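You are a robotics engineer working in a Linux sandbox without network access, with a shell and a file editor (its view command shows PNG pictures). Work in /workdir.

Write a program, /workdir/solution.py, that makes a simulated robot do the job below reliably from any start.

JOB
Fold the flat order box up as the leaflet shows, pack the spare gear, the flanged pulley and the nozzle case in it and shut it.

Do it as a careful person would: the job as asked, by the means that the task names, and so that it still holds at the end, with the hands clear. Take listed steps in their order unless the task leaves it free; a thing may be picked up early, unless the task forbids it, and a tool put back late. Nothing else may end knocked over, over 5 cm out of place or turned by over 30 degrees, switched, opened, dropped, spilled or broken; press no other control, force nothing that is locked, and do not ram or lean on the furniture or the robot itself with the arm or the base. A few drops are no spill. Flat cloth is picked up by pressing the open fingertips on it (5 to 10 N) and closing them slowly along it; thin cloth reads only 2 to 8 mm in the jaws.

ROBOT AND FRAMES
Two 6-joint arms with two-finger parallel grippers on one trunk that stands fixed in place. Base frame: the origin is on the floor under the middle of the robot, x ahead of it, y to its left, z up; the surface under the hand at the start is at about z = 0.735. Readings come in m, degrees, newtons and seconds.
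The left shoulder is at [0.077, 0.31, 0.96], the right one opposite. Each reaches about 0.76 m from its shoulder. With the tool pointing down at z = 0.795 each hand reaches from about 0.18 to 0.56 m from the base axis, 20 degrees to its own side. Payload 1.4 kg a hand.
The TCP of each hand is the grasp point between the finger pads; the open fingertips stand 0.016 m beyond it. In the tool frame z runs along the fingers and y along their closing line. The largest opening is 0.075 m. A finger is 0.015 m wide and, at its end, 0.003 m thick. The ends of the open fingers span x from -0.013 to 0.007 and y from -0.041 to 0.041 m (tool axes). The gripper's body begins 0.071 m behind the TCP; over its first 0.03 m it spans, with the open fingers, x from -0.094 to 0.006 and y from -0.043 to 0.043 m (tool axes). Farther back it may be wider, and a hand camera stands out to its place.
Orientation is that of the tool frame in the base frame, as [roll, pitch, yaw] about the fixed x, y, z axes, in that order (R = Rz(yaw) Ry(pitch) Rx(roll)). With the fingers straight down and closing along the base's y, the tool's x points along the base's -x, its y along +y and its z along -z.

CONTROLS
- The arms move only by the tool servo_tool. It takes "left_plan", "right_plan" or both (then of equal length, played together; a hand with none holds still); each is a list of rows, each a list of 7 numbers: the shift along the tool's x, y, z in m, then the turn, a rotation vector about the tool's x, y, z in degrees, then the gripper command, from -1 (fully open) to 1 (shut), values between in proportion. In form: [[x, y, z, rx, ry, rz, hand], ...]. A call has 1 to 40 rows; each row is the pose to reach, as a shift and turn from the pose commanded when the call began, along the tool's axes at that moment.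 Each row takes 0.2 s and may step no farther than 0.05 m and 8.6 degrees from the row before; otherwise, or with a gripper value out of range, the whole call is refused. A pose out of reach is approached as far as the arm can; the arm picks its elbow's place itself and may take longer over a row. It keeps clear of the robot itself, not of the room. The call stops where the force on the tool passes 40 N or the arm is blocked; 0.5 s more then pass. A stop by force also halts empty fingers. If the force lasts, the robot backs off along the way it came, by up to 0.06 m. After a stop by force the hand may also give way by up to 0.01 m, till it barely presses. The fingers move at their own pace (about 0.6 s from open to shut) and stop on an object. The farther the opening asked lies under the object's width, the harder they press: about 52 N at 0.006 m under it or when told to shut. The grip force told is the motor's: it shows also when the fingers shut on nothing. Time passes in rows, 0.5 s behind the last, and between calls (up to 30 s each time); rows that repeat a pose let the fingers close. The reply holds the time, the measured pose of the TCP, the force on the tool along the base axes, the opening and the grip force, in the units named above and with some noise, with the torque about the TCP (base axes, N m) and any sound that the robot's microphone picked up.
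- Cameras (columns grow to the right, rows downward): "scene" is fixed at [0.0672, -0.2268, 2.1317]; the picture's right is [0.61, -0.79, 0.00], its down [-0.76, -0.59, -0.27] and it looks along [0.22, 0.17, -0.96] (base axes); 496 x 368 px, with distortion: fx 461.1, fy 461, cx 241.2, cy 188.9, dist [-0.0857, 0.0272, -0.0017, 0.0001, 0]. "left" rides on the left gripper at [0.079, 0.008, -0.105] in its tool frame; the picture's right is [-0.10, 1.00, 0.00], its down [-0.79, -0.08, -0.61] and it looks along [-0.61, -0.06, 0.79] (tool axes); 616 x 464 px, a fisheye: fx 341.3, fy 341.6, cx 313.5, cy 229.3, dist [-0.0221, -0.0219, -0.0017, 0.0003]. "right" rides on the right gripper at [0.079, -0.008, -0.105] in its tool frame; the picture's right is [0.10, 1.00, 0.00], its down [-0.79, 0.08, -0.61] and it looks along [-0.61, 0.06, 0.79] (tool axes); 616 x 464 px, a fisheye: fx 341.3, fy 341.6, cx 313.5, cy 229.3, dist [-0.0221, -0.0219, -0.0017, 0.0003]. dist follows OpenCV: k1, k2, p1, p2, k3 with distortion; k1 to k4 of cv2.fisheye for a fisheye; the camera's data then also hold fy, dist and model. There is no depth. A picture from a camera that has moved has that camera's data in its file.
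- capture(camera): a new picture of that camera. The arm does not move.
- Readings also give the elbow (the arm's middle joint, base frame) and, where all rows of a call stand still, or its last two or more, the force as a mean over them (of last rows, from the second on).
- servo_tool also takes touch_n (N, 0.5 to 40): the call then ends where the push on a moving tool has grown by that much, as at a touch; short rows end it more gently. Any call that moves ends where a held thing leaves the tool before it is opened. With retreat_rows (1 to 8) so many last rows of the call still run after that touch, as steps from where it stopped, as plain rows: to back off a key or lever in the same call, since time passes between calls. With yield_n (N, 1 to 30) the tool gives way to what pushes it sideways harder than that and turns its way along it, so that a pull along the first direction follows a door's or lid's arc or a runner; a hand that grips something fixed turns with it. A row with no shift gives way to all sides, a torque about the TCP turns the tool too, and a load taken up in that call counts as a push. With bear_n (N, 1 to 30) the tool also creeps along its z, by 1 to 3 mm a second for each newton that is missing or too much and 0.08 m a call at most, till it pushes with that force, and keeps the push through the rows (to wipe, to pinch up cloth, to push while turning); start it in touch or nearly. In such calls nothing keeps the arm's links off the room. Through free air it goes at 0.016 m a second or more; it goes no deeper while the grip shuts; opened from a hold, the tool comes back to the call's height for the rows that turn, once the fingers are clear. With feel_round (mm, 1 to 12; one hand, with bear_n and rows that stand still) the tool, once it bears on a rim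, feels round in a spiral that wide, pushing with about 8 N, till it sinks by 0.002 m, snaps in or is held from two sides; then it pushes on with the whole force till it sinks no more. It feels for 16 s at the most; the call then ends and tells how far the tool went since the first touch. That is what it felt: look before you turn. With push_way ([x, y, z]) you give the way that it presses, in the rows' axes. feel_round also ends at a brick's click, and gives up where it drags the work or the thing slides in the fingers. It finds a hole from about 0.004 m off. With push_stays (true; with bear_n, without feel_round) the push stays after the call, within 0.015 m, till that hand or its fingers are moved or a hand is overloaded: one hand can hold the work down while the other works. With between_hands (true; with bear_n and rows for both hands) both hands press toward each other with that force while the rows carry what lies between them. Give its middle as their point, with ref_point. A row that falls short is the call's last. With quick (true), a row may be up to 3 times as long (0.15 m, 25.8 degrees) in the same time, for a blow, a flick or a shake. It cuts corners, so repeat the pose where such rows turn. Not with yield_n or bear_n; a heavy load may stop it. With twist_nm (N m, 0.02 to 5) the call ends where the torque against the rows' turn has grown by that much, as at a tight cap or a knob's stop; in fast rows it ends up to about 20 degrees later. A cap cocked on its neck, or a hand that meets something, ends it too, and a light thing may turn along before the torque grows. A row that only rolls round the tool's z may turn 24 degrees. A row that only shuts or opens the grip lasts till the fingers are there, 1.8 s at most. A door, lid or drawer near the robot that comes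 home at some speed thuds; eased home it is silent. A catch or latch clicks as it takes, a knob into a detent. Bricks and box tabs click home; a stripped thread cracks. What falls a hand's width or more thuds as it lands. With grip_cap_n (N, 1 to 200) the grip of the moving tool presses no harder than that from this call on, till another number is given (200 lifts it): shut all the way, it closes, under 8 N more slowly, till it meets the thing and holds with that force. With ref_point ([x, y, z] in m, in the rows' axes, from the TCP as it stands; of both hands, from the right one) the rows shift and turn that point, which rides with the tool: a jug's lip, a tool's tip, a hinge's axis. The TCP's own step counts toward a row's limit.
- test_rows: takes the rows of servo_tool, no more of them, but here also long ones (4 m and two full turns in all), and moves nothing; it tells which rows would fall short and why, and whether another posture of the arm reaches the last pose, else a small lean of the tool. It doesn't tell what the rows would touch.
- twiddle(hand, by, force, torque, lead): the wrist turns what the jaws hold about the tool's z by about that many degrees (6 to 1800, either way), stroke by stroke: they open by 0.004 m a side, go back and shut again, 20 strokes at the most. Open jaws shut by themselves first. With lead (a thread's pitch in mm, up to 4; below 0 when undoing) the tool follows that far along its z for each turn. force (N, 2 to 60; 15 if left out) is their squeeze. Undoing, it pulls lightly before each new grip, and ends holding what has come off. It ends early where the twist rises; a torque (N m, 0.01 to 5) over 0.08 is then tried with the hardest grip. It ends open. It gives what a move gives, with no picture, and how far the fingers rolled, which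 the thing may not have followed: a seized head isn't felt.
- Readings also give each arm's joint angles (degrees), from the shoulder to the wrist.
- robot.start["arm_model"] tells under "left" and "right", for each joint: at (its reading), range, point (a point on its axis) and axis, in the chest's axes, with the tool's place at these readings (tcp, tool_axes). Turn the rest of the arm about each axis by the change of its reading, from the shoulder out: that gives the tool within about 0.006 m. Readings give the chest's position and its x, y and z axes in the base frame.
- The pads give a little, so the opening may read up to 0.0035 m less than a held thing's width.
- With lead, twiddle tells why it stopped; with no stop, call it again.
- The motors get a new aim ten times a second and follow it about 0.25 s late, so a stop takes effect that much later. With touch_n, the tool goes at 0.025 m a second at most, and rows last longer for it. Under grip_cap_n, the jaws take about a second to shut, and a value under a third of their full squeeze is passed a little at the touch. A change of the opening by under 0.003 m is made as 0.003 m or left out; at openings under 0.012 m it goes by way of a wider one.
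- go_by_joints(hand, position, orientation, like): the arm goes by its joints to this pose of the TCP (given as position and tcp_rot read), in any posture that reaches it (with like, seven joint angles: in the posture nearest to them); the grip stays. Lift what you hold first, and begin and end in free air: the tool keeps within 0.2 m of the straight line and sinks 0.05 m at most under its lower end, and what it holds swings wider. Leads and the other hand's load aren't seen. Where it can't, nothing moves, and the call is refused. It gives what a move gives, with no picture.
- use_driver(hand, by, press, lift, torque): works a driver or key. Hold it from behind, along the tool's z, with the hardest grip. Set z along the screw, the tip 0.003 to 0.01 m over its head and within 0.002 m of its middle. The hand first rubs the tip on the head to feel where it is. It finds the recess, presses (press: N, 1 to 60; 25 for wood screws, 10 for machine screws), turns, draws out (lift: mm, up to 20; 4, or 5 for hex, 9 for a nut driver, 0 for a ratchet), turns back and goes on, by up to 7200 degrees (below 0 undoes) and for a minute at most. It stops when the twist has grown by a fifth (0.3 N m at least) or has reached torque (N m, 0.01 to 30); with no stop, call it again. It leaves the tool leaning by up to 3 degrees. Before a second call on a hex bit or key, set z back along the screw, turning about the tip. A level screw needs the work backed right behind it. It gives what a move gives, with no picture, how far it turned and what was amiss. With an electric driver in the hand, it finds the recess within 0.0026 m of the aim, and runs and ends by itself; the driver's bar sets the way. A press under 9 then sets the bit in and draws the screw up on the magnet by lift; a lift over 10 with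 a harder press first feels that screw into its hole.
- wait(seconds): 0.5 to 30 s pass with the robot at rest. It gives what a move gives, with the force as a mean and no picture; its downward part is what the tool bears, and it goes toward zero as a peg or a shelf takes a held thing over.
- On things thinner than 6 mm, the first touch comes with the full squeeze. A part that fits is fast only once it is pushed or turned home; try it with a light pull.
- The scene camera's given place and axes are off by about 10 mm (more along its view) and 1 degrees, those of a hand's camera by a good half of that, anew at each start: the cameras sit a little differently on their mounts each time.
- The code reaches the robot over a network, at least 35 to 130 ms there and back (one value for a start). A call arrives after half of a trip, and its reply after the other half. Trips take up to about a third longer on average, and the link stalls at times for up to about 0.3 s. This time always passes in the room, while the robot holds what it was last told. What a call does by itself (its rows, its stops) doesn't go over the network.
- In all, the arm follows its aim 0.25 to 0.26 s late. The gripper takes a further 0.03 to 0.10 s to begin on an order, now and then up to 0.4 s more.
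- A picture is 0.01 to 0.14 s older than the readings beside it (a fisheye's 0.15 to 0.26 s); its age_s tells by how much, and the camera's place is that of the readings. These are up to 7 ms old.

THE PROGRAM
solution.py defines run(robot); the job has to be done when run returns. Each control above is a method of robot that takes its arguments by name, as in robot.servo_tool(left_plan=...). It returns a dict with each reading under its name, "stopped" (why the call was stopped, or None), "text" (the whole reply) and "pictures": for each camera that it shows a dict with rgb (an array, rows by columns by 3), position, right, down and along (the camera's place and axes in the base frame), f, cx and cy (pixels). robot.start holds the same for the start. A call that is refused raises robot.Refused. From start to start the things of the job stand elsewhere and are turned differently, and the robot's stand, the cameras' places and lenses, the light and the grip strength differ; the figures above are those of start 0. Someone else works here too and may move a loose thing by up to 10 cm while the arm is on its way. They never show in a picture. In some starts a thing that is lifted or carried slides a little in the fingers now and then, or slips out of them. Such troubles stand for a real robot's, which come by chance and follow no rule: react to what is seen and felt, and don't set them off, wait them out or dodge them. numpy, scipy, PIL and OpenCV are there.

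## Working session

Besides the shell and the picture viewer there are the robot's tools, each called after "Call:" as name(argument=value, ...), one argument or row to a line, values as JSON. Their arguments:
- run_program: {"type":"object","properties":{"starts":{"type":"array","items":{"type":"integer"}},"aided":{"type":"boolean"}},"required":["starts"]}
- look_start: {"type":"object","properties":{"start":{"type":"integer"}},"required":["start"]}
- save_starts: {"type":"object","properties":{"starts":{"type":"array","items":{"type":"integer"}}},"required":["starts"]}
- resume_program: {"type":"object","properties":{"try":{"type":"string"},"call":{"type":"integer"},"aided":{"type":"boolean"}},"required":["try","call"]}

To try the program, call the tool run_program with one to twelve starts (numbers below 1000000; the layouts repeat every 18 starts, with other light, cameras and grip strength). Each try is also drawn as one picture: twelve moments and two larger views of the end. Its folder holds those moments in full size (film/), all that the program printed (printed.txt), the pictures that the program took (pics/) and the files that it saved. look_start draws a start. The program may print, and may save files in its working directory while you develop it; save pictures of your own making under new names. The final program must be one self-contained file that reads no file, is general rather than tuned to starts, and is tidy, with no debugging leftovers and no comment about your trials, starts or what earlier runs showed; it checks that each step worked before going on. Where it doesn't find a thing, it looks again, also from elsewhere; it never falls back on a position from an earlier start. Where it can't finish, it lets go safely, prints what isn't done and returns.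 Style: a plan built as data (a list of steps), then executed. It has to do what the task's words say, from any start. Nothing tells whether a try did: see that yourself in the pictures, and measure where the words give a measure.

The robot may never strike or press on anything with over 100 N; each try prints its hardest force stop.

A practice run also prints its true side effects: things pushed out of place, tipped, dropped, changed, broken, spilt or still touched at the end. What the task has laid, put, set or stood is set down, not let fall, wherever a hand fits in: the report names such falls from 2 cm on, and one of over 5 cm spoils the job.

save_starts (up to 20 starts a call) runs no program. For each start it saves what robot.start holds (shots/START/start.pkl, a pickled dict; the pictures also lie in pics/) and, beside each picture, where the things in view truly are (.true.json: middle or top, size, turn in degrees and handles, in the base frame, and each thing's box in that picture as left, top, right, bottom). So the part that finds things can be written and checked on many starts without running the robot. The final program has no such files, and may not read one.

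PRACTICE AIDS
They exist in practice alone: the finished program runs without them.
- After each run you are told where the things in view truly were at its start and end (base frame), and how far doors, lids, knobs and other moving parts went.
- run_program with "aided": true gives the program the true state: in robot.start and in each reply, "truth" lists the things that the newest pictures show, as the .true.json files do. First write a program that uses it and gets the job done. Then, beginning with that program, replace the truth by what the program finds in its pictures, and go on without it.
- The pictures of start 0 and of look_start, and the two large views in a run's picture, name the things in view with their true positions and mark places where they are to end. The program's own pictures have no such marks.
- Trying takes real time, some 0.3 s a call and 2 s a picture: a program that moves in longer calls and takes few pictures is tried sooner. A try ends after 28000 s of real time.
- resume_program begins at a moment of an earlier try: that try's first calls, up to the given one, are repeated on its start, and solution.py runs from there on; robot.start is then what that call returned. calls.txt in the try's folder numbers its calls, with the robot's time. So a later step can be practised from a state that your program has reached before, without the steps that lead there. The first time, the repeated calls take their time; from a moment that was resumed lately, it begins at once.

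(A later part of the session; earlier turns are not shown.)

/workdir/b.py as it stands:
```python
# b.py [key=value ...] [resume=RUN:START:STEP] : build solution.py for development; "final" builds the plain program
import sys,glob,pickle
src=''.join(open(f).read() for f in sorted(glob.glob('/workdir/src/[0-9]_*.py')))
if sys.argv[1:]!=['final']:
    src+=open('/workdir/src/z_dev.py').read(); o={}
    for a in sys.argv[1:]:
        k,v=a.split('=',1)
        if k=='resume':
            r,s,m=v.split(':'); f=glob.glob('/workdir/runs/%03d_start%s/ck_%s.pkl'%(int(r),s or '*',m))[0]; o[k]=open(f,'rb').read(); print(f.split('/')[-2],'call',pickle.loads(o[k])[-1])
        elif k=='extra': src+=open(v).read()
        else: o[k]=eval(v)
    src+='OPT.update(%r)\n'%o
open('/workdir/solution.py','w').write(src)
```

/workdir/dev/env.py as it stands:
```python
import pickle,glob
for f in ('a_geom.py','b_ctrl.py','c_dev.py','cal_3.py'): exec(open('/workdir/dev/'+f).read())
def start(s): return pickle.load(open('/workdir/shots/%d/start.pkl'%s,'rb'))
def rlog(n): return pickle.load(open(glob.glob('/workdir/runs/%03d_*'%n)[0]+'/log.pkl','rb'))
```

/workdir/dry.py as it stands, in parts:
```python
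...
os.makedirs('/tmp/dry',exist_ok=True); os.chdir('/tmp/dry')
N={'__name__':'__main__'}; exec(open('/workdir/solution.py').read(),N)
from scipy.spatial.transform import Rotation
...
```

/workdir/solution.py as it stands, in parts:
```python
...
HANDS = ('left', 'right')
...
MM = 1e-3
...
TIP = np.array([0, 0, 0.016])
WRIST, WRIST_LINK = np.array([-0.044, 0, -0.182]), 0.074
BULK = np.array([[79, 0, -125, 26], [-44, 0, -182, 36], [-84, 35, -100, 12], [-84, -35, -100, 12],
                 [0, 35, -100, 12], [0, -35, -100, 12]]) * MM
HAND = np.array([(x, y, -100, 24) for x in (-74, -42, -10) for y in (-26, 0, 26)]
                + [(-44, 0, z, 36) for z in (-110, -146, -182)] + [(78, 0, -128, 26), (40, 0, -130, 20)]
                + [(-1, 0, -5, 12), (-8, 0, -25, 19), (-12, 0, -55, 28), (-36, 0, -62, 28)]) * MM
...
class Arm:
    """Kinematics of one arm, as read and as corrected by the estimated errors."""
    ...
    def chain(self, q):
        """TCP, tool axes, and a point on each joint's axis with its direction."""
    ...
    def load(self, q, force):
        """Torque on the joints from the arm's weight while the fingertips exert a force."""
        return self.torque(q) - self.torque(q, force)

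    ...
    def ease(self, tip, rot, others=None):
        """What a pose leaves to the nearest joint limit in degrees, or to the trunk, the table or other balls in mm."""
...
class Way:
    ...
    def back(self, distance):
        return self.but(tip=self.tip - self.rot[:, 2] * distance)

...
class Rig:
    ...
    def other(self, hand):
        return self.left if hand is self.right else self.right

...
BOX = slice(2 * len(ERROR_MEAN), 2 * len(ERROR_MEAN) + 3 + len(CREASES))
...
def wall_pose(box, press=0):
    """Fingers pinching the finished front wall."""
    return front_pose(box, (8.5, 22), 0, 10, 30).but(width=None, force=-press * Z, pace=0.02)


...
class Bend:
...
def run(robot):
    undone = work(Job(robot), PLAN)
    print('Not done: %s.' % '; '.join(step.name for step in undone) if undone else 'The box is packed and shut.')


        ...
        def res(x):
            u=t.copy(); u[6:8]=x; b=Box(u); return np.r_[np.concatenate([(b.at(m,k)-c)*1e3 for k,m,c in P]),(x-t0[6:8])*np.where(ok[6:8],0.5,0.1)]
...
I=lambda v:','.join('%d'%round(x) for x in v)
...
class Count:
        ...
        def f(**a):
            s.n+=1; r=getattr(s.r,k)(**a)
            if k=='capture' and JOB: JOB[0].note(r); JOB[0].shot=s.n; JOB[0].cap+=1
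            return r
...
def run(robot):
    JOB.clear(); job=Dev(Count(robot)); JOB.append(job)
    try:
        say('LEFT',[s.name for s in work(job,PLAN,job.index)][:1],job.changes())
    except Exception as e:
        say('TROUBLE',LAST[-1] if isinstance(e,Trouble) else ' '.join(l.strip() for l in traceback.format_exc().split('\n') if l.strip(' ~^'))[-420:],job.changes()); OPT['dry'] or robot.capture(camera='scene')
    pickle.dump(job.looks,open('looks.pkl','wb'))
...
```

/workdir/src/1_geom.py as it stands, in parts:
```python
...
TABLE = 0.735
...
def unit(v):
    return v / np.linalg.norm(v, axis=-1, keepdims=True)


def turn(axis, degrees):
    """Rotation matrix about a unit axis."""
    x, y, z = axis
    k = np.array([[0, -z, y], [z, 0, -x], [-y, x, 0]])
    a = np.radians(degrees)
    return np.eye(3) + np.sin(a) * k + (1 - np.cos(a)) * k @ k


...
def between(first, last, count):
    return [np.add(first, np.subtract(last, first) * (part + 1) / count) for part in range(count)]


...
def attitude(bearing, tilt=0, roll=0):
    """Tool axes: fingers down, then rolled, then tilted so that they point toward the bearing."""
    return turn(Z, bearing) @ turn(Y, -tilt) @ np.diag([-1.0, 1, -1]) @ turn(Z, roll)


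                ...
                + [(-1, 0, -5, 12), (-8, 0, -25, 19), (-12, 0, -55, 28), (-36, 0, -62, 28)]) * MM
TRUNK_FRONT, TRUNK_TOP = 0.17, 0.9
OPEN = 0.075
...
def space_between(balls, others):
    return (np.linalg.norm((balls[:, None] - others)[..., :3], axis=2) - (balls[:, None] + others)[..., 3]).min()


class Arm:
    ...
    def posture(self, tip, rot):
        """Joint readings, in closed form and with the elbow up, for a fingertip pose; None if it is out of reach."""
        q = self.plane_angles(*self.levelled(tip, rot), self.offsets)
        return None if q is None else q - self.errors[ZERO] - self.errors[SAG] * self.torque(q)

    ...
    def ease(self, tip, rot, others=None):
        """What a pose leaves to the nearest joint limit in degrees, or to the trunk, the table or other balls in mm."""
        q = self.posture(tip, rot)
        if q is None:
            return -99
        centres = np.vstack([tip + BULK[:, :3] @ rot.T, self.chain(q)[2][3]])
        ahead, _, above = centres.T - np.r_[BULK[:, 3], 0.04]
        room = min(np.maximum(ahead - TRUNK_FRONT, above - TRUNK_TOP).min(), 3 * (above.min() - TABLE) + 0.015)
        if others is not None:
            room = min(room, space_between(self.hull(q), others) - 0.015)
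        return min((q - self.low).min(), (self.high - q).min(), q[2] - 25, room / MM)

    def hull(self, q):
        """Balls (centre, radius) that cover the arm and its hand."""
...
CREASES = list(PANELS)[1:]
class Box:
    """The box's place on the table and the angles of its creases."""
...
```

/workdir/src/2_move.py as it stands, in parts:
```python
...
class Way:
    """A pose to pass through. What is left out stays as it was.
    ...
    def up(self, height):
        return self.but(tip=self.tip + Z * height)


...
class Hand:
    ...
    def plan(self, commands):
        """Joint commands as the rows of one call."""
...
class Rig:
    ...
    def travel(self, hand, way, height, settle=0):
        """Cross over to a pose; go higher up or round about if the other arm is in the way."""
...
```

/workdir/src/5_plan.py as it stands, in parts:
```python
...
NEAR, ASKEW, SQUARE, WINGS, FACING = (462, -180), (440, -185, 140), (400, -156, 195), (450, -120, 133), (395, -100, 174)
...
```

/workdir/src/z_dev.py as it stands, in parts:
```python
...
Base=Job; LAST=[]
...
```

```bash
cd /workdir; cat > /tmp/body.py <<'E'
import pickle,sys,os,re,subprocess
os.chdir('/tmp/dry'); exec(open('/workdir/solution.py').read())
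st=pickle.load(open('/workdir/shots/3/start.pkl','rb')); a=Arm(st,'right'); print(a.points*1e3,a.low,a.high)
L=subprocess.run("grep -h -A1 \"robot's body\" /workdir/runs/*/log.txt | grep 'at q' | sort -u",shell=True,capture_output=True,text=True).stdout.split('\n')[:-1]
for l in L:
    q=np.array(eval(l.split()[2]),float); tcp,rot,pts,_=a.chain(q); tip=tcp+rot@TIP
    B=np.c_[tip+HAND[:,:3]@rot.T,HAND[:,3]]
    d=np.linalg.norm(B[:,:3]-pts[1],axis=1)-B[:,3]; k=d.argmin()
    B2=np.c_[tip+BULK[:,:3]@rot.T,BULK[:,3]]
    d2=np.linalg.norm(B2[:,:3]-pts[1],axis=1)-B2[:,3]; k2=d2.argmin()
    low=B[B[:,0]-B[:,3]<0.17]; 
    print(I(q),'| sh',I([d[k]*1e3]),I(HAND[k]*1e3),I(B[k,:3]*1e3),'| bulk',I([d2[k2]*1e3]),k2,I(B2[k2,:3]*1e3),'| elbow',I(pts[2]*1e3),'ease %.0f'%a.ease(tip,rot))
E
python3 /tmp/body.py
```

```text
[[  59.9 -300.2  919.2]
 [  77.2 -290.2  960.1]
 [ 130.4 -259.8 1216.9]
 [ 349.3 -134.4 1212.3]
 [ 384.  -114.5 1138.6]
 [ 349.8 -133.9 1103. ]] [-148.  -88.    2.  -88.    2. -118.] [173. 118. 175.  88. 178. 118.]
31,-48,139,48,108,1 | sh 46 78,0,-128,26 120,-282,1017 | bulk 44 0 121,-282,1014 | elbow -91,-391,1137 ease 36
44,-40,142,40,97,-2 | sh 48 78,0,-128,26 128,-249,995 | bulk 48 0 129,-249,992 | elbow -48,-404,1162 ease 33
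51,-33,164,20,94,-83 | sh 87 -44,0,-182,36 146,-194,1001 | bulk 87 1 146,-194,1001 | elbow -18,-396,1182 ease 0
51,-33,164,20,94,-83 | sh 87 -44,0,-182,36 146,-194,1001 | bulk 87 1 146,-194,1001 | elbow -18,-396,1182 ease 0
52,-39,168,17,94,-82 | sh 74 -44,0,-182,36 136,-203,996 | bulk 74 1 136,-203,996 | elbow -30,-415,1165 ease -4
54,-32,165,17,96,-79 | sh 87 -44,0,-182,36 141,-189,996 | bulk 87 1 141,-189,996 | elbow -11,-397,1184 ease -4
54,-32,165,17,96,-79 | sh 87 -44,0,-182,36 141,-189,996 | bulk 87 1 141,-189,996 | elbow -11,-397,1184 ease -4
58,-35,164,22,99,-72 | sh 85 -44,0,-182,36 130,-188,1004 | bulk 85 1 130,-188,1004 | elbow -10,-412,1176 ease 2
58,-37,164,23,99,-72 | sh 84 -44,0,-182,36 129,-190,1007 | bulk 84 1 129,-190,1007 | elbow -14,-418,1171 ease 6
59,-35,164,21,100,-72 | sh 86 -44,0,-182,36 129,-185,1004 | bulk 86 1 129,-185,1004 | elbow -8,-413,1176 ease 4
59,-35,164,22,100,-72 | sh 85 -44,0,-182,36 128,-186,1004 | bulk 85 1 128,-186,1004 | elbow -8,-413,1176 ease 3
60,-39,164,25,100,-71 | sh 81 -44,0,-182,36 123,-191,1009 | bulk 81 1 123,-191,1009 | elbow -13,-427,1165 ease 8
60,-39,165,25,100,-71 | sh 77 -44,0,-182,36 122,-193,1005 | bulk 77 1 122,-193,1005 | elbow -13,-427,1165 ease 4
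63,-36,161,31,101,-68 | sh 87 -44,0,-182,36 119,-184,1014 | bulk 87 1 119,-184,1014 | elbow -1,-421,1174 ease 13
63,-37,161,32,101,-68 | sh 85 -44,0,-182,36 118,-186,1016 | bulk 85 1 118,-186,1016 | elbow -3,-424,1171 ease 14
65,-29,162,19,104,-72 | sh 98 -44,0,-182,36 122,-167,1002 | bulk 98 1 122,-167,1002 | elbow 14,-398,1191 ease -0
65,-30,162,19,104,-72 | sh 98 -44,0,-182,36 122,-168,1004 | bulk 98 1 122,-168,1004 | elbow 13,-402,1189 ease 2
80,-32,135,66,129,32 | sh 43 78,0,-128,26 55,-238,1014 | bulk 40 0 56,-238,1011 | elbow 39,-418,1184 ease 23
82,-36,135,65,130,35 | sh 45 78,0,-128,26 50,-234,1013 | bulk 43 0 52,-234,1010 | elbow 41,-434,1174 ease 24
83,-31,134,65,132,30 | sh 46 78,0,-128,26 59,-234,1016 | bulk 44 0 61,-235,1013 | elbow 46,-415,1186 ease 24
```

View /workdir/runs/099_start30/film.png

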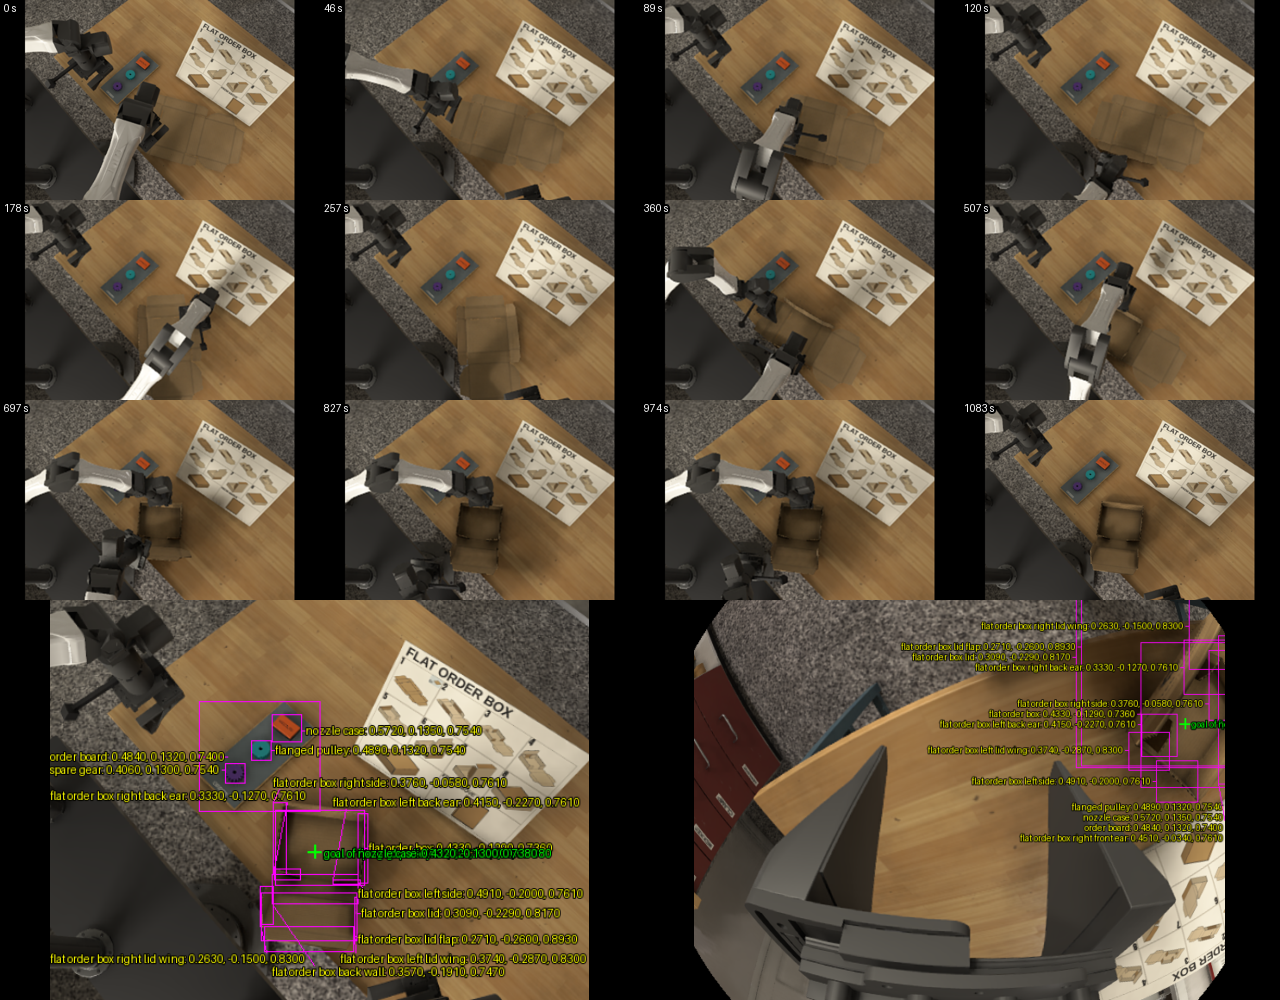

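```bash
cd /workdir; python3 - <<'E'
import re
p='src/1_geom.py'; s=open(p).read()
old=s[s.index("        centres = np.vstack([tip + BULK"):s.index("        if others is not None:\n            room")]
new='''        points = self.chain(q)[2]
        balls = np.vstack([np.c_[tip + BULK[:, :3] @ rot.T, BULK[:, 3]], np.r_[points[3], 0.04]])
        ahead, _, above = balls[:, :3].T - balls[:, 3]
        room = min(np.maximum(ahead - TRUNK_FRONT, above - TRUNK_TOP).min(), 3 * (above.min() - TABLE) + 0.015,
                   space_between(balls, np.r_[points[1], SHOULDER][None]))
'''
s=s.replace(old,new).replace("TRUNK_FRONT, TRUNK_TOP = 0.17, 0.9","TRUNK_FRONT, TRUNK_TOP, SHOULDER = 0.17, 0.91, 0.05")
open(p,'w').write(s)
E
python3 b.py verbose=0; python3 /tmp/body.py | awk '{print $1,$NF}' | tr '\n' ';'
cat > /tmp/scan2.py <<'E'
import pickle,sys,os
os.chdir('/tmp/dry'); exec(open('/workdir/solution.py').read())
class R: start=pickle.load(open('/workdir/shots/3/start.pkl','rb'))
class J(Base):
    def park(s,h): pass
    def near(s,h,w,**k): s.rec(h,w); h.tip,h.rot=w.tip,w.rot
    def move(s,h,*ws,**k):
        for w in ws: s.rec(h,w)
    def rec(s,h,w):
        if w.tip is not None: h.tip=w.tip
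        if w.rot is not None: h.rot=w.rot
        o=s.other(h); s.e.append((h.arm.ease(h.tip,h.rot),h.arm.ease(h.tip,h.rot,o.arm.hull(o.q))))
    def glance(s,*a): pass
j=J(R); j.holds[j.left]='wall'; j.left.gap=0.01
def m(f,state,*a,**ang):
    ang=dict(front=90,top=90,inner=89,right_side=90,left_side=90,**ang)
    j.belief.mean[BOX]=np.r_[state,[ang.get(k.replace(' ','_'),0) for k in CREASES]]
    w=wall_pose(j.box); j.left.q=j.left.arm.posture(w.tip,w.rot); j.e=[]
    if j.left.q is None: return -99
    f(j,*a); return np.min(j.e,0)[1]
def left(state):
    b=Box(np.r_[state,np.zeros(len(CREASES))]); w=wall_pose(b); return min(j.left.arm.ease(w.tip,w.rot),j.left.arm.ease(w.back(.045).tip,w.rot))
if __name__=='__main__':
  for st in eval(sys.argv[1]):
    r=[min(m(f,st,p+' wing',back=b,lid=l) for b,l in((25,28),(34,38))) for f in(fold_wing,nip_wing) for p in('right','left')]
    print(st,I(r),'L%d'%left(st))
E
python3 /tmp/scan2.py "[(x,y,w) for x in (450,475,500) for y in (-90,-120,-150) for w in (120,133,146)]"
```

```text
[[ 919.2];[ 960.1];[ 1216.9];[ 1212.3];[ 1138.6];[ 118.];31,-48,139,48,108,1 -6;44,-40,142,40,97,-2 -2;51,-33,164,20,94,-83 -10;51,-33,164,20,94,-83 -10;52,-39,168,17,94,-82 -13;54,-32,165,17,96,-79 -14;54,-32,165,17,96,-79 -14;58,-35,164,22,99,-72 -8;58,-37,164,23,99,-72 -4;59,-35,164,21,100,-72 -6;59,-35,164,22,100,-72 -7;60,-39,164,25,100,-71 -2;60,-39,165,25,100,-71 -6;63,-36,161,31,101,-68 3;63,-37,161,32,101,-68 4;65,-29,162,19,104,-72 -10;65,-30,162,19,104,-72 -8;80,-32,135,66,129,32 -9;82,-36,135,65,130,35 -7;83,-31,134,65,132,30 -6;(450, -90, 120) -27,20,-20,19 L35
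(450, -90, 133) -26,18,-20,35 L46
(450, -90, 146) -23,7,-19,26 L53
(450, -120, 120) -27,17,-20,22 L24
(450, -120, 133) -26,18,-20,33 L37
(450, -120, 146) -23,0,-21,24 L45
(450, -150, 120) -27,15,-20,25 L6
(450, -150, 133) -26,14,-20,31 L25
(450, -150, 146) -33,-6,-39,22 L35
(475, -90, 120) -26,18,-19,24 L21
(475, -90, 133) -23,15,-19,33 L35
(475, -90, 146) -23,7,-19,23 L45
(475, -120, 120) -26,19,-19,27 L4
(475, -120, 133) -23,21,-19,32 L25
(475, -120, 146) -23,1,-21,21 L35
(475, -150, 120) -99,-99,-99,-99 L-99
(475, -150, 133) -60,14,-19,30 L8
(475, -150, 146) -30,-6,-35,18 L23
(500, -90, 120) -99,-99,-99,-99 L-99
(500, -90, 133) -16,20,-11,31 L22
(500, -90, 146) -5,3,-12,18 L34
(500, -120, 120) -99,-99,-99,-99 L-99
(500, -120, 133) -16,20,-11,29 L5
(500, -120, 146) -6,-1,-21,16 L23
(500, -150, 120) -99,-99,-99,-99 L-99
(500, -150, 133) -99,-99,-99,-99 L-99
(500, -150, 146) -9,-10,-33,13 L4
```

```bash
cd /workdir; cat > /tmp/scan3.py <<'E'
exec(open('/tmp/scan2.py').read().split("if __name__")[0])
for w in (150,165,180,195,210):
  for y in (-60,-110,-160):
    print(w,y,end=': ')
    for x in (420,460,500):
        st=(x,y,w); r=[min(m(f,st,'right wing',back=b,lid=l) for b,l in((25,28),(34,38))) for f in(fold_wing,nip_wing)]
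        print(x,I(r),'L%d'%left(st),end=' | ')
    print()
E
python3 /tmp/scan3.py
```

```text
150 -60: 420 -23,-20 L70 | 460 -23,-19 L59 | 500 2,-13 L45 | 
150 -110: 420 -33,-30 L59 | 460 -33,-29 L46 | 500 -8,-28 L30 | 
150 -160: 420 -52,-56 L44 | 460 -42,-58 L29 | 500 -99,-99 L-99 | 
165 -60: 420 -42,-56 L71 | 460 -35,-53 L64 | 500 -35,-51 L51 | 
165 -110: 420 -31,-60 L62 | 460 -32,-62 L51 | 500 -34,-60 L37 | 
165 -160: 420 -44,-56 L47 | 460 -45,-54 L34 | 500 -46,-53 L14 | 
180 -60: 420 -45,-54 L66 | 460 -44,-55 L64 | 500 -43,-56 L54 | 
180 -110: 420 -36,-61 L59 | 460 -36,-61 L52 | 500 -36,-61 L39 | 
180 -160: 420 -24,-49 L46 | 460 -26,-51 L34 | 500 -28,-52 L15 | 
195 -60: 420 -26,-51 L56 | 460 -26,-50 L54 | 500 -26,-50 L52 | 
195 -110: 420 -17,-41 L48 | 460 -18,-42 L46 | 500 -18,-42 L35 | 
195 -160: 420 -8,-32 L37 | 460 -10,-33 L27 | 500 -11,-35 L5 | 
210 -60: 420 -10,-33 L36 | 460 -15,-33 L41 | 500 -99,-33 L38 | 
210 -110: 420 -7,-25 L32 | 460 -99,-26 L30 | 500 -99,-99 L23 | 
210 -160: 420 -20,-18 L19 | 460 -99,-25 L3 | 500 -99,-99 L-99 | 
```

```bash
cd /workdir; cat > /tmp/scan4.py <<'E'
exec(open('/tmp/scan2.py').read().split("if __name__")[0])
def rec(s,h,w):
    if w.tip is not None: h.tip=w.tip
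    if w.rot is not None: h.rot=w.rot
    a=h.arm; q=a.posture(h.tip,h.rot); o=s.other(h)
    if q is None: s.e.append((-99,)*5); return
    pts=a.chain(q)[2]; balls=np.vstack([np.c_[h.tip+BULK[:,:3]@h.rot.T,BULK[:,3]],np.r_[pts[3],0.04]]); ah,_,ab=balls[:,:3].T-balls[:,3]
    s.e.append((np.maximum(ah-TRUNK_FRONT,ab-TRUNK_TOP).min()*1e3,space_between(balls,np.r_[pts[1],SHOULDER][None])*1e3,space_between(a.hull(q),o.arm.hull(o.q))*1e3-15,min((q-a.low).min(),(a.high-q).min()),175-q[2]))
J.rec=rec
def M(f,st,*a,**k):
    m(f,st,*a,**k); return np.min(j.e,0) if j.e else np.full(5,-99)
if __name__=='__main__':
  for st,b,l in eval(sys.argv[1]):
    print(st,b,l,*['%s %s'%(f.__name__[:3]+p[0],I(M(f,st,p+' wing',back=b,lid=l))) for p in('right','left') for f in(fold_wing,nip_wing) ],'L%d'%left(st),sep=' | ')
E
python3 /tmp/scan4.py "[(s,b,l) for s in ((450,-120,133),(480,-90,133),(490,-80,135),(500,-70,138),(500,-50,133)) for b,l in ((25,28),(32,35),(43,36))]"
```

```text
(450, -120, 133) | 25 | 28 | folr -26,9,143,4,4 | nipr -20,14,173,5,5 | foll 52,80,136,20,20 | nipl 59,103,182,40,40 | L37
(450, -120, 133) | 32 | 35 | folr 15,64,86,24,24 | nipr 17,88,136,22,25 | foll 96,156,88,22,39 | nipl 97,144,153,39,53 | L37
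(450, -120, 133) | 43 | 36 | folr 41,113,31,30,43 | nipr 43,145,73,23,44 | foll 141,207,55,15,58 | nipl 135,192,123,24,69 | L37
(480, -90, 133) | 25 | 28 | folr -23,40,135,10,10 | nipr -19,42,173,11,11 | foll 79,109,136,27,27 | nipl 89,136,182,43,43 | L33
(480, -90, 133) | 32 | 35 | folr 15,105,81,32,32 | nipr 18,129,124,23,33 | foll 126,191,90,22,47 | nipl 127,181,153,39,59 | L33
(480, -90, 133) | 43 | 36 | folr 41,154,25,28,53 | nipr 43,187,61,24,53 | foll 174,223,73,21,69 | nipl 165,229,123,22,78 | L33
(490, -80, 135) | 25 | 28 | folr -23,45,137,11,11 | nipr -19,51,173,13,13 | foll 94,123,136,25,30 | nipl 105,152,182,47,47 | L33
(490, -80, 135) | 32 | 35 | folr 15,117,82,30,33 | nipr 18,140,127,20,35 | foll 140,203,90,20,50 | nipl 142,196,152,38,64 | L33
(490, -80, 135) | 43 | 36 | folr 41,166,27,27,54 | nipr 43,196,64,21,56 | foll 185,240,73,18,73 | nipl 179,244,123,20,83 | L33
(500, -70, 138) | 25 | 28 | folr -11,50,140,13,13 | nipr -7,56,173,13,14 | foll 108,139,137,22,34 | nipl 125,171,181,53,54 | L34
(500, -70, 138) | 32 | 35 | folr 17,129,84,25,35 | nipr 22,144,133,15,36 | foll 151,221,104,20,55 | nipl 159,213,152,35,70 | L34
(500, -70, 138) | 43 | 36 | folr 46,177,31,25,56 | nipr 52,202,70,17,58 | foll 201,259,72,14,78 | nipl 194,259,123,15,90 | L34
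(500, -50, 133) | 25 | 28 | folr -16,76,126,19,19 | nipr -11,74,166,18,18 | foll 99,137,137,33,33 | nipl 109,166,181,45,45 | L35
(500, -50, 133) | 32 | 35 | folr 15,144,71,36,41 | nipr 20,167,111,27,41 | foll 145,222,91,19,56 | nipl 147,213,152,40,63 | L35
(500, -50, 133) | 43 | 36 | folr 47,194,15,24,63 | nipr 53,227,48,27,63 | foll 191,249,78,17,78 | nipl 185,263,123,20,85 | L35
```

```bash
cd /workdir; cat > /tmp/arm.py <<'E'
import pickle,sys,os,re,subprocess
os.chdir('/tmp/dry'); exec(open('/workdir/solution.py').read())
st=pickle.load(open('/workdir/shots/3/start.pkl','rb')); A={h:Arm(st,h) for h in HANDS}
L=subprocess.run("grep -h -A1 'the other arm' /workdir/runs/*/log.txt | grep -v '^--'",shell=True,capture_output=True,text=True).stdout.split('\n')[:-1]
for a,l in zip(L,L[1:]):
    if 'at q' not in l: continue
    h='left' if 'left hand' in a else 'right'; o='left' if h=='right' else 'right'
    q,q2=(np.array(eval(l.split()[k]),float) for k in(2,-1)); B,C=A[h].hull(q),A[o].hull(q2)
    D=np.linalg.norm((B[:,None]-C)[...,:3],axis=2)-(B[:,None]+C)[...,3]; i,k=np.unravel_index(D.argmin(),D.shape)
    print(h,I(q),I(q2),'%.0f'%(D.min()*1e3),i,k,I(B[i]*1e3),I(C[k]*1e3))
E
python3 /tmp/arm.py; grep -n -A12 "def apart" dev/tools.py | cut -c1-220; python3 lg.py 99 31 18:19 | head -8 | cut -c1-200
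```

```text
right 64,8,112,65,114,-72 38,61,62,26,84,-5 57 18 7 212,12,1073,36 289,121,1074,40
right 63,8,112,65,114,-72 38,61,62,26,84,-5 56 18 7 218,10,1073,36 289,121,1074,40
65:def apart(ql,wl,qr,wr):
66-    a,b=spheres('left',ql,wl),spheres('right',qr,wr); return (np.linalg.norm(a[:,None,:3]-b[None,:,:3],axis=2)-a[:,None,3]-b[None,:,3]).min()/MM
67-def mkbox(x,y,yaw,**a): return Box(np.r_[x,y,yaw,[a.get(n.replace(' ','_'),0) for n in CREASES]])
68-def draw(b,tools,view=(200,30),size=420,span=0.42,centre=None):
69-    az,el=view; al=np.array([np.cos(np.radians(az))*np.cos(np.radians(el)),np.sin(np.radians(az))*np.cos(np.radians(el)),-np.sin(np.radians(el))]); rt=unit(np.cross(al,Z)); dn=np.cross(al,rt)
70-    c=b.origin+Z*0.05 if centre is None else centre; zb=np.full((size,size),9.); im=np.full((size,size,3),255,np.uint8); yy,xx=np.mgrid[:size,:size]
71-    def poly(P,col):
72-        uv=np.c_[(P-c)@rt,(P-c)@dn]*size/span+size/2; d=(P-c)@al; m=np.zeros((size,size),np.uint8); cv2.fillPoly(m,[np.round(uv).astype(np.int32)],1)
73-        k=np.linalg.lstsq(np.c_[uv,np.ones(len(uv))],d,rcond=None)[0]; z=np.clip(k[0]*xx+k[1]*yy+k[2],d.min(),d.max()); m=(m>0)&(z<zb); zb[m]=z[m]
74-        n=unit(np.cross(P[1]-P[0],P[2]-P[0])+1e-12); im[m]=np.array(col)*(0.55+0.45*abs(n@unit(np.array([.3,.5,.8]))))
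75-    poly(np.array([[.285,-.7,TABLE-.001],[.9,-.7,TABLE-.001],[.9,.5,TABLE-.001],[.285,.5,TABLE-.001]]),(235,240,245))
76-    for i,(n,p) in enumerate(PANELS.items()): poly(b.at(np.c_[p[3],np.full(len(p[3]),1.5)],n),(70+25*(i%3),150+15*(i%2),205))
77-    for (tip,rot,w),col in zip(tools,((200,120,120),(120,200,120),(150,150,150))):
18 set the right wing (call 284, 694s)
r287 n90 .87 rfe~89(6) lfe~89(6) | E -1,-1,0 fl+4
!! right hand out of reach, approached as far as the arm can: row 14 (row 14: the arm would meet the other arm; short by 0.007 m and 3.0 degrees)
at q 64,8,112,65,114,-72 tip 279,-113,929 cam 289,-132,1075 wrist 190,-40,1077 193,-34,1151 other 38,61,62,26,84,-5
r291 n103 .92 rfe~89(7) rw~84 lfe~89(7) | @453,-123,135 rw=84 | E -4,-4,0 l+3 fl+4
!! right hand out of reach, approached as far as the arm can: row 1 (row 1: the arm would meet the other arm; short by 0.01 m and 3.0 degrees)
at q 63,8,112,65,114,-72 tip 279,-113,931 cam 290,-132,1077 wrist 191,-39,1078 194,-33,1152 other 38,61,62,26,84,-5
RECOVER ['a move fell short']
```

```bash
cd /workdir; cat b.py; ls exp | head -30; sed -n 50,66p dev/tools.py | cut -c1-250; grep -l test_rows exp/* dev/* 2>/dev/null; grep -h -B2 -A8 test_rows exp/* 2>/dev/null | head -40 | cut -c1-220
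```

```text
# b.py [key=value ...] [resume=RUN:START:STEP] : build solution.py for development; "final" builds the plain program
import sys,glob,pickle
src=''.join(open(f).read() for f in sorted(glob.glob('/workdir/src/[0-9]_*.py')))
if sys.argv[1:]!=['final']:
    src+=open('/workdir/src/z_dev.py').read(); o={}
    for a in sys.argv[1:]:
        k,v=a.split('=',1)
        if k=='resume':
            r,s,m=v.split(':'); f=glob.glob('/workdir/runs/%03d_start%s/ck_%s.pkl'%(int(r),s or '*',m))[0]; o[k]=open(f,'rb').read(); print(f.split('/')[-2],'call',pickle.loads(o[k])[-1])
        elif k=='extra': src+=open(v).read()
        else: o[k]=eval(v)
    src+='OPT.update(%r)\n'%o
open('/workdir/solution.py','w').write(src)
r1.py
r2.py
r3.py
_A=ARMS['right']; _p=_A.points; L1=np.linalg.norm(_p[2]-_p[1]); L2=np.linalg.norm(_p[3]-_p[2]); O=np.zeros(4); SG5=1
_t=_A.tcp+_A.rot@TIP; O=(_A.home-ik('right',_t,_A.rot))[:4]
_q=_A.home+[0,0,0,0,20,0]; _c=_A.chain(_q); SG5=1 if abs(ik('right',_c[0]+_c[1]@TIP,_c[1])[4]-_q[4])<2 else -1
def margin(h,tip,rot):
    q=ik(h,tip,rot)
    if q is None: return -99
    A=ARMS[h]; m=min((q-A.low).min(),(A.high-q).min(),q[2]-30)
    W=tip+rot@[-0.044,0,-0.182]
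    return min(m,(W[0]-0.2)/MM/3) if W[2]<0.95 else m
def spheres(h,q,w):
    tcp,rot,p,ax=ARMS[h].chain(q); tip=tcp+rot@TIP; W=tip+rot@[-0.044,0,-0.182]; S=[]
    for a,b,r,n in ((p[1],p[2],.04,6),(p[2],p[3],.04,7),(p[3],W,.038,3),(W,W+(p[4]-W)*1.4,.036,3),(W,tip+rot@[-.044,0,-.11],.036,3)):
        S+=[np.r_[a+(b-a)*t,r] for t in np.linspace(0,1,n)]
    T=[(x,y,-100,24) for x in(-74,-42,-10) for y in(-26,0,26)]+[(78,0,-128,26),(40,0,-130,20)]+[(x,s*(w*500+y),z,r) for s in(1,-1) for x,y,z,r in((-1,1,-5,7),(-8,3,-25,14),(-12,8,-55,18),(-36,8,-62,18))]
    return np.array(S+[np.r_[tip+rot@(np.array(t[:3])*MM),t[3]*MM] for t in T])
def apart(ql,wl,qr,wr):
    a,b=spheres('left',ql,wl),spheres('right',qr,wr); return (np.linalg.norm(a[:,None,:3]-b[None,:,:3],axis=2)-a[:,None,3]-b[None,:,3]).min()/MM
dev/p10.py
```

```bash
cd /workdir; cat > exp/guard.py <<'E'
def run(robot):
    job=Base(robot); L,R=job.left,job.right; rng=np.random.default_rng(1); out=[]; t0=None
    job.travel(R,Way(np.array([0.36,-0.3,0.92]),attitude(10,5),OPEN),0.92)
    for place in (WINGS,SQUARE,FACING):
        b=Box(np.r_[place,np.zeros(len(CREASES))]); job.travel(L,wall_pose(b).up(0.01),0.85); HL=L.arm.hull(L.sent); n=0
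        while n<70:
            tip=np.array([rng.uniform(.2,.5),rng.uniform(-.25,0),rng.uniform(.8,.98)]); rot=attitude(rng.uniform(-180,180),rng.uniform(0,45),0)@turn(Z,rng.uniform(-180,180))
            q=R.arm.posture(tip,rot)
            if q is None or R.arm.ease(tip,rot)<8: continue
            H=R.arm.hull(q); D=np.linalg.norm((H[:,None]-HL)[...,:3],axis=2)-(H[:,None]+HL)[...,3]
            if not 0.075<D.min()<0.11: continue
            i,k=np.unravel_index(D.argmin(),D.shape); d=unit(HL[k,:3]-H[i,:3])
            if min(R.arm.ease(tip+d*s,rot) for s in (0.05,0.1))<3: continue
            qs=[R.arm.posture(tip+d*s,rot) for s in np.arange(0,30)*0.004]
            if any(x is None for x in qs): continue
            sent=R.sent; rows=R.plan([(x,0.04) for x in between(sent,qs[0],8)+qs[1:]]); R.sent=sent
            try: text=robot.test_rows(right_plan=rows)['text']
            except robot.Refused as e: print(e); n+=1; continue
            n+=1; m=re.search(r'row (\d+)',text)
            if t0 is None: t0=1; print(text)
            out.append((L.sent,qs,text))
    pickle.dump(out,open('guard.pkl','wb'))
E
python3 b.py extra=exp/guard.py
```

```text
(no output)
```

Call:
run_program(
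  starts=[3],
)

```text
start 3: the program ran to its end; ended at 40 s after 214 calls; force stops 0; side effects: none; picture: runs/100_start3/film.png
truly, at the start (base frame, m): flat order box middle [0.489, -0.182, 0.736], turned 177.0 degrees; spare gear middle [0.403, 0.12, 0.754], turned -78.0 degrees; flat order box inside top [0.489, -0.184, 0.738], turned 177.0 degrees; flanged pulley middle [0.484, 0.138, 0.754], turned -78.0 degrees; nozzle case middle [0.565, 0.156, 0.754], turned -74.0 degrees; flat order box right side middle [0.373, -0.176, 0.736], turned to 0.0 degrees (shut 90.0, open 0.0); flat order box right front ear middle [0.379, -0.074, 0.736], turned to -0.0 degrees (shut 90.0, open 0.0); flat order box right back ear middle [0.368, -0.276, 0.736], turned to 0.0 degrees (shut 90.0, open 0.0); flat order box front wall middle [0.494, -0.082, 0.736], turned to -0.0 degrees (shut 90.0, open 0.0); flat order box wall top middle [0.496, -0.054, 0.736], turned to -0.0 degrees (shut 90.0, open 0.0); flat order box inner wall middle [0.497, -0.028, 0.736], turned to 0.0 degrees (shut 90.0, open 0.0); flat order box back wall middle [0.483, -0.283, 0.736], turned to -0.0 degrees (shut 90.0, open 0.0); flat order box right lid wing middle [0.373, -0.376, 0.736], turned to 0.0 degrees (shut 90.0, open 0.0); flat order box lid middle [0.478, -0.378, 0.736], turned to 0.0 degrees (shut 90.0, open 0.0); flat order box left side middle [0.604, -0.189, 0.736], turned to 0.0 degrees (shut 90.0, open 0.0); flat order box left front ear middle [0.61, -0.087, 0.736], turned to -0.0 degrees (shut 90.0, open 0.0)
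truly, at the end (base frame, m): flat order box middle [0.489, -0.182, 0.736], turned 177.0 degrees; spare gear middle [0.403, 0.12, 0.754], turned -78.0 degrees; flat order box inside top [0.489, -0.184, 0.738], turned 177.0 degrees; flanged pulley middle [0.484, 0.138, 0.754], turned -78.0 degrees; nozzle case middle [0.565, 0.156, 0.754], turned -74.0 degrees; flat order box right front ear middle [0.379, -0.074, 0.736], turned to -0.0 degrees (shut 90.0, open 0.0); flat order box inner wall middle [0.497, -0.028, 0.736], turned to 0.0 degrees (shut 90.0, open 0.0); flat order box wall top middle [0.496, -0.054, 0.736], turned to -0.0 degrees (shut 90.0, open 0.0); flat order box front wall middle [0.494, -0.082, 0.736], turned to -0.0 degrees (shut 90.0, open 0.0); flat order box right side middle [0.373, -0.176, 0.736], turned to 0.0 degrees (shut 90.0, open 0.0); order board middle [0.479, 0.137, 0.74], turned -78.0 degrees; flat order box right back ear middle [0.368, -0.276, 0.736], turned to 0.0 degrees (shut 90.0, open 0.0); flat order box right lid wing middle [0.373, -0.376, 0.736], turned to 0.0 degrees (shut 90.0, open 0.0); flat order box left front ear middle [0.61, -0.087, 0.736], turned to -0.0 degrees (shut 90.0, open 0.0); flat order box back wall middle [0.483, -0.283, 0.736], turned to -0.0 degrees (shut 90.0, open 0.0); flat order box lid middle [0.478, -0.378, 0.736], turned to 0.0 degrees (shut 90.0, open 0.0)
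truly, parts that move: flat order box right side turns from 90 (shut) to 0 (open) degrees: 0 at the start, 0 to 0 on the way, 0 at the end; flat order box right front ear turns from 90 (shut) to 0 (open) degrees: -0 at the start, -0 to -0 on the way, -0 at the end; flat order box right back ear turns from 90 (shut) to 0 (open) degrees: 0 at the start, 0 to 0 on the way, 0 at the end; flat order box front wall turns from 90 (shut) to 0 (open) degrees: -0 at the start, -0 to -0 on the way, -0 at the end; flat order box wall top turns from 90 (shut) to 0 (open) degrees: -0 at the start, -0 to -0 on the way, -0 at the end; flat order box inner wall turns from 90 (shut) to 0 (open) degrees: 0 at the start, 0 to 0 on the way, 0 at the end; flat order box back wall turns from 90 (shut) to 0 (open) degrees: -0 at the start, -0 to -0 on the way, -0 at the end; flat order box right lid wing turns from 90 (shut) to 0 (open) degrees: 0 at the start, 0 to 0 on the way, 0 at the end
right hand would fall short: row 34, 35, 36, 37 (row 34: the arm would meet the other arm; short by 0.003 m and 0.0 degrees; no clear posture reaches the last pose from here; it does with the tool turned by [14.0, 1.0, 6.0] degrees about the base axes)
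```

```bash
cd /workdir; cat > /tmp/g.py <<'E'
import pickle,sys,os,re
os.chdir('/tmp/dry'); exec(open('/workdir/solution.py').read())
st=pickle.load(open('/workdir/shots/3/start.pkl','rb')); A={h:Arm(st,h) for h in HANDS}
G=pickle.load(open('/workdir/runs/100_start3/guard.pkl','rb')); res=[]
for ql,qs,t in G:
    m=re.search(r'\(row (\d+): ([^;]*)',t)
    if not m: k=len(qs)-1; why='none'
    else: k=int(m.group(1))-8; why=m.group(2)[-9:]
    if k<1 or why not in('none','other arm'): res.append((why if k>0 else 'early',)); continue
    B,C=A['right'].hull(qs[k]),A['left'].hull(ql); D=np.linalg.norm((B[:,None]-C)[...,:3],axis=2)-(B[:,None]+C)[...,3]; i,j=np.unravel_index(D.argmin(),D.shape)
    res.append((why,D.min()*1e3,i,j,ql,qs[k]))
import collections; print(collections.Counter(r[0] for r in res))
R=[r for r in res if r[0]=='other arm']; R.sort(key=lambda r:-r[1])
print(' '.join('%.0f(%d,%d)'%r[1:4] for r in R))
print(' '.join('%.0f(%d,%d)'%r[1:4] for r in res if r[0]=='none'))
pickle.dump(R,open('/tmp/R.pkl','wb'))
E
python3 /tmp/g.py
```

```text
Counter({'other arm': 189, 'none': 16, 'early': 5})
54(18,8) 48(18,7) 41(21,8) 37(21,18) 36(36,18) 36(36,18) 34(35,18) 33(34,18) 33(19,18) 32(21,18) 32(21,18) 32(21,18) 31(27,18) 30(19,18) 30(21,18) 29(19,12) 29(18,7) 29(25,12) 29(27,18) 28(21,18) 28(21,18) 28(34,9) 28(19,18) 28(36,18) 28(24,18) 27(35,18) 27(33,16) 27(21,18) 27(36,18) 27(21,12) 26(19,12) 26(21,18) 25(27,18) 25(27,12) 25(27,12) 25(24,18) 24(19,12) 24(35,18) 24(27,12) 24(21,11) 24(19,18) 24(27,12) 24(19,11) 23(21,12) 23(35,18) 23(18,8) 22(33,18) 22(19,12) 22(34,18) 22(21,18) 22(33,18) 21(27,18) 21(25,18) 21(19,12) 20(21,12) 20(33,18) 20(27,18) 19(33,17) 19(18,12) 18(34,18) 18(33,17) 18(19,11) 18(31,8) 18(33,18) 18(19,15) 17(24,18) 17(18,12) 17(18,12) 17(27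,18) 17(19,12) 17(21,18) 17(27,18) 17(27,18) 16(31,13) 16(18,12) 16(33,17) 16(24,18) 16(33,18) 15(24,18) 15(13,18) 15(18,18) 14(21,18) 14(27,9) 14(19,10) 13(18,12) 13(31,12) 13(21,18) 13(21,18) 13(13,18) 13(19,17) 12(18,12) 12(21,18) 12(33,18) 12(33,18) 12(33,17) 11(31,11) 11(33,18) 10(21,12) 10(33,18) 10(18,11) 10(18,18) 9(33,17) 9(18,11) 9(31,11) 9(21,11) 9(18,11) 9(21,12) 9(18,18) 9(18,11) 8(18,11) 7(21,12) 7(21,13) 7(19,10) 6(21,18) 6(18,18) 6(31,18) 6(31,12) 6(18,18) 5(21,18) 5(27,18) 5(31,18) 5(31,11) 4(19,18) 4(31,11) 4(18,9) 4(21,18) 4(21,11) 3(31,18) 3(18,10) 3(18,18) 3(21,19) 2(31,10) 2(18,10) 2(21,12) 2(18,9) 2(18,11) 2(18,11) 2(21,18) 1(31,12) 1(19,18) 1(31,12) 1(18,11) 0(31,11) 0(27,18) -0(33,19) -1(31,11) -2(31,18) -2(31,11) -2(36,18) -3(31,18) -3(31,10) -5(31,18) -5(21,18) -5(21,18) -5(18,10) -5(33,19) -5(18,10) -6(18,9) -6(19,18) -6(31,12) -6(19,18) -7(31,12) -7(12,10) -7(31,18) -7(31,16) -8(33,31) -8(33,18) -8(33,19) -8(27,18) -9(31,12) -9(19,18) -10(31,12) -11(31,15) -12(18,9) -13(31,18) -13(31,18) -14(31,18) -14(31,11) -15(33,19) -16(31,18) -16(34,22) -17(31,18) -17(31,16) -19(31,18) -20(31,18) -23(31,18) -23(31,18) -23(31,18) -25(21,19)
-12(27,19) -10(33,25) -26(31,19) -7(31,17) -7(31,18) -20(33,31) -35(33,31) -19(33,31) -25(33,31) -36(33,31) -27(31,19) -33(21,19) -27(33,31) -10(31,18) -15(31,18) -17(31,18)
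```

```bash
cd /workdir; cat > /tmp/g2.py <<'E'
import pickle,sys,os,re
os.chdir('/tmp/dry'); exec(open('/workdir/solution.py').read())
from scipy.optimize import least_squares
st=pickle.load(open('/workdir/shots/3/start.pkl','rb')); A={h:Arm(st,h) for h in HANDS}
R=pickle.load(open('/tmp/R.pkl','rb'))
def fr(a,q):
    tcp,rot,p,ax=a.chain(q); tip=tcp+rot@TIP; W=tip+rot@WRIST
    f=unit(p[3]-p[2]); side=unit(np.cross(Z,p[1]-p[0])); n=np.cross(f,side)
    return dict(p=p,tip=tip,rot=rot,W=W,f=f,n=n,side=side,u=unit(p[4]-W),v=unit(W-p[3]))
F=[(fr(A['left'],r[4]),fr(A['right'],r[5])) for r in R]
print('p4-W',np.linalg.norm(F[0][0]['p'][4]-F[0][0]['W']))
names='rootn rootr forer j3r w1u w1v w1r wr wz bx0 bx1 by bz br cx cz cr'.split()
x0=np.array([40,40,35,36,56,0,36,36,-182,-74,-10,26,-100,24,78,-128,26.])
def hull(F,x):
    P=dict(zip(names,x*MM)); p=F['p']; root=p[2]+F['n']*P['rootn']; B=[]
    B+=[np.r_[p[1]+(p[2]-p[1])*t,.04] for t in np.linspace(0,1,6)]
    B+=[np.r_[root+(p[3]-root)*t,P['rootr']+(P['forer']-P['rootr'])*t] for t in np.arange(7)/7]
    B+=[np.r_[p[3]+(F['W']-p[3])*t,P['j3r']] for t in (0,.5)]
    B+=[np.r_[F['W']+F['u']*P['w1u']+F['v']*P['w1v'],P['w1r']]]
    T=[(x,y,P['bz'],P['br']) for x in np.linspace(P['bx0'],P['bx1'],3) for y in(-P['by'],0,P['by'])]+[(-.044,0,z,P['wr']) for z in np.linspace(-.11,P['wz'],3)]+[(P['cx'],0,P['cz'],P['cr']),(.04,0,-.13,.02)]+list(HAND[-4:])
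    T=np.array(T); return np.vstack([B,np.c_[F['tip']+T[:,:3]@F['rot'].T,T[:,3]]])
def res(x): return np.array([space_between(hull(a,x),hull(b,x))*1e3-12 for a,b in F])
r=least_squares(lambda x:np.r_[res(x),(x-x0)*0.15],x0,diff_step=0.02,loss='soft_l1',f_scale=4)
print(dict(zip(names,r.x.round()))); e=res(r.x); print(e.std(),np.sort(e).round()[[0,1,2,5,10,-10,-5,-3,-2,-1]])
E
python3 /tmp/g2.py
```

```text
p4-W 0.03948790775690366
{'rootn': np.float64(48.0), 'rootr': np.float64(87.0), 'forer': np.float64(-22.0), 'j3r': np.float64(43.0), 'w1u': np.float64(65.0), 'w1v': np.float64(3.0), 'w1r': np.float64(30.0), 'wr': np.float64(40.0), 'wz': np.float64(-178.0), 'bx0': np.float64(-84.0), 'bx1': np.float64(-2.0), 'by': np.float64(53.0), 'bz': np.float64(-66.0), 'br': np.float64(3.0), 'cx': np.float64(82.0), 'cz': np.float64(-126.0), 'cr': np.float64(1.0)}
6.402248054775743 [-20. -18. -18. -15. -11.  11.  13.  15.  17.  19.]
```

```bash
cd /workdir; cat >> /tmp/g2.py <<'E'
for d in (dict(rootn=50,rootr=55,forer=30,j3r=43,w1u=65,w1r=32,wr=40),dict(rootn=55,rootr=50,forer=40,j3r=40,w1u=62,w1r=36,wr=36),dict(rootn=60,rootr=60,forer=35,j3r=44,w1u=62,w1r=36,wr=36),dict(rootn=60,rootr=42,forer=42,j3r=42,w1u=62,w1r=42,wr=36),dict(rootn=60,rootr=40,forer=40,j3r=40,w1u=60,w1r=40,wr=36)):
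    x=np.array([d.get(k,v) for k,v in zip(names,x0)],float); e=res(x)+12; print(d,'%.0f'%np.median(e),np.sort(e).round()[[0,5,10,-20,-10,-5,-3,-2,-1]])
E
python3 /tmp/g2.py | tail -5
```

```text
{'rootn': 50, 'rootr': 55, 'forer': 30, 'j3r': 43, 'w1u': 65, 'w1r': 32, 'wr': 40} 11 [-25. -20. -15.  27.  30.  33.  35.  36.  36.]
{'rootn': 55, 'rootr': 50, 'forer': 40, 'j3r': 40, 'w1u': 62, 'w1r': 36, 'wr': 36} 9 [-27. -22. -17.  26.  29.  31.  35.  36.  37.]
{'rootn': 60, 'rootr': 60, 'forer': 35, 'j3r': 44, 'w1u': 62, 'w1r': 36, 'wr': 36} 8 [-27. -22. -18.  25.  28.  31.  31.  32.  32.]
{'rootn': 60, 'rootr': 42, 'forer': 42, 'j3r': 42, 'w1u': 62, 'w1r': 42, 'wr': 36} 4 [-33. -26. -23.  22.  25.  27.  36.  36.  36.]
{'rootn': 60, 'rootr': 40, 'forer': 40, 'j3r': 40, 'w1u': 60, 'w1r': 40, 'wr': 36} 8 [-30. -24. -20.  25.  28.  30.  38.  41.  41.]
```

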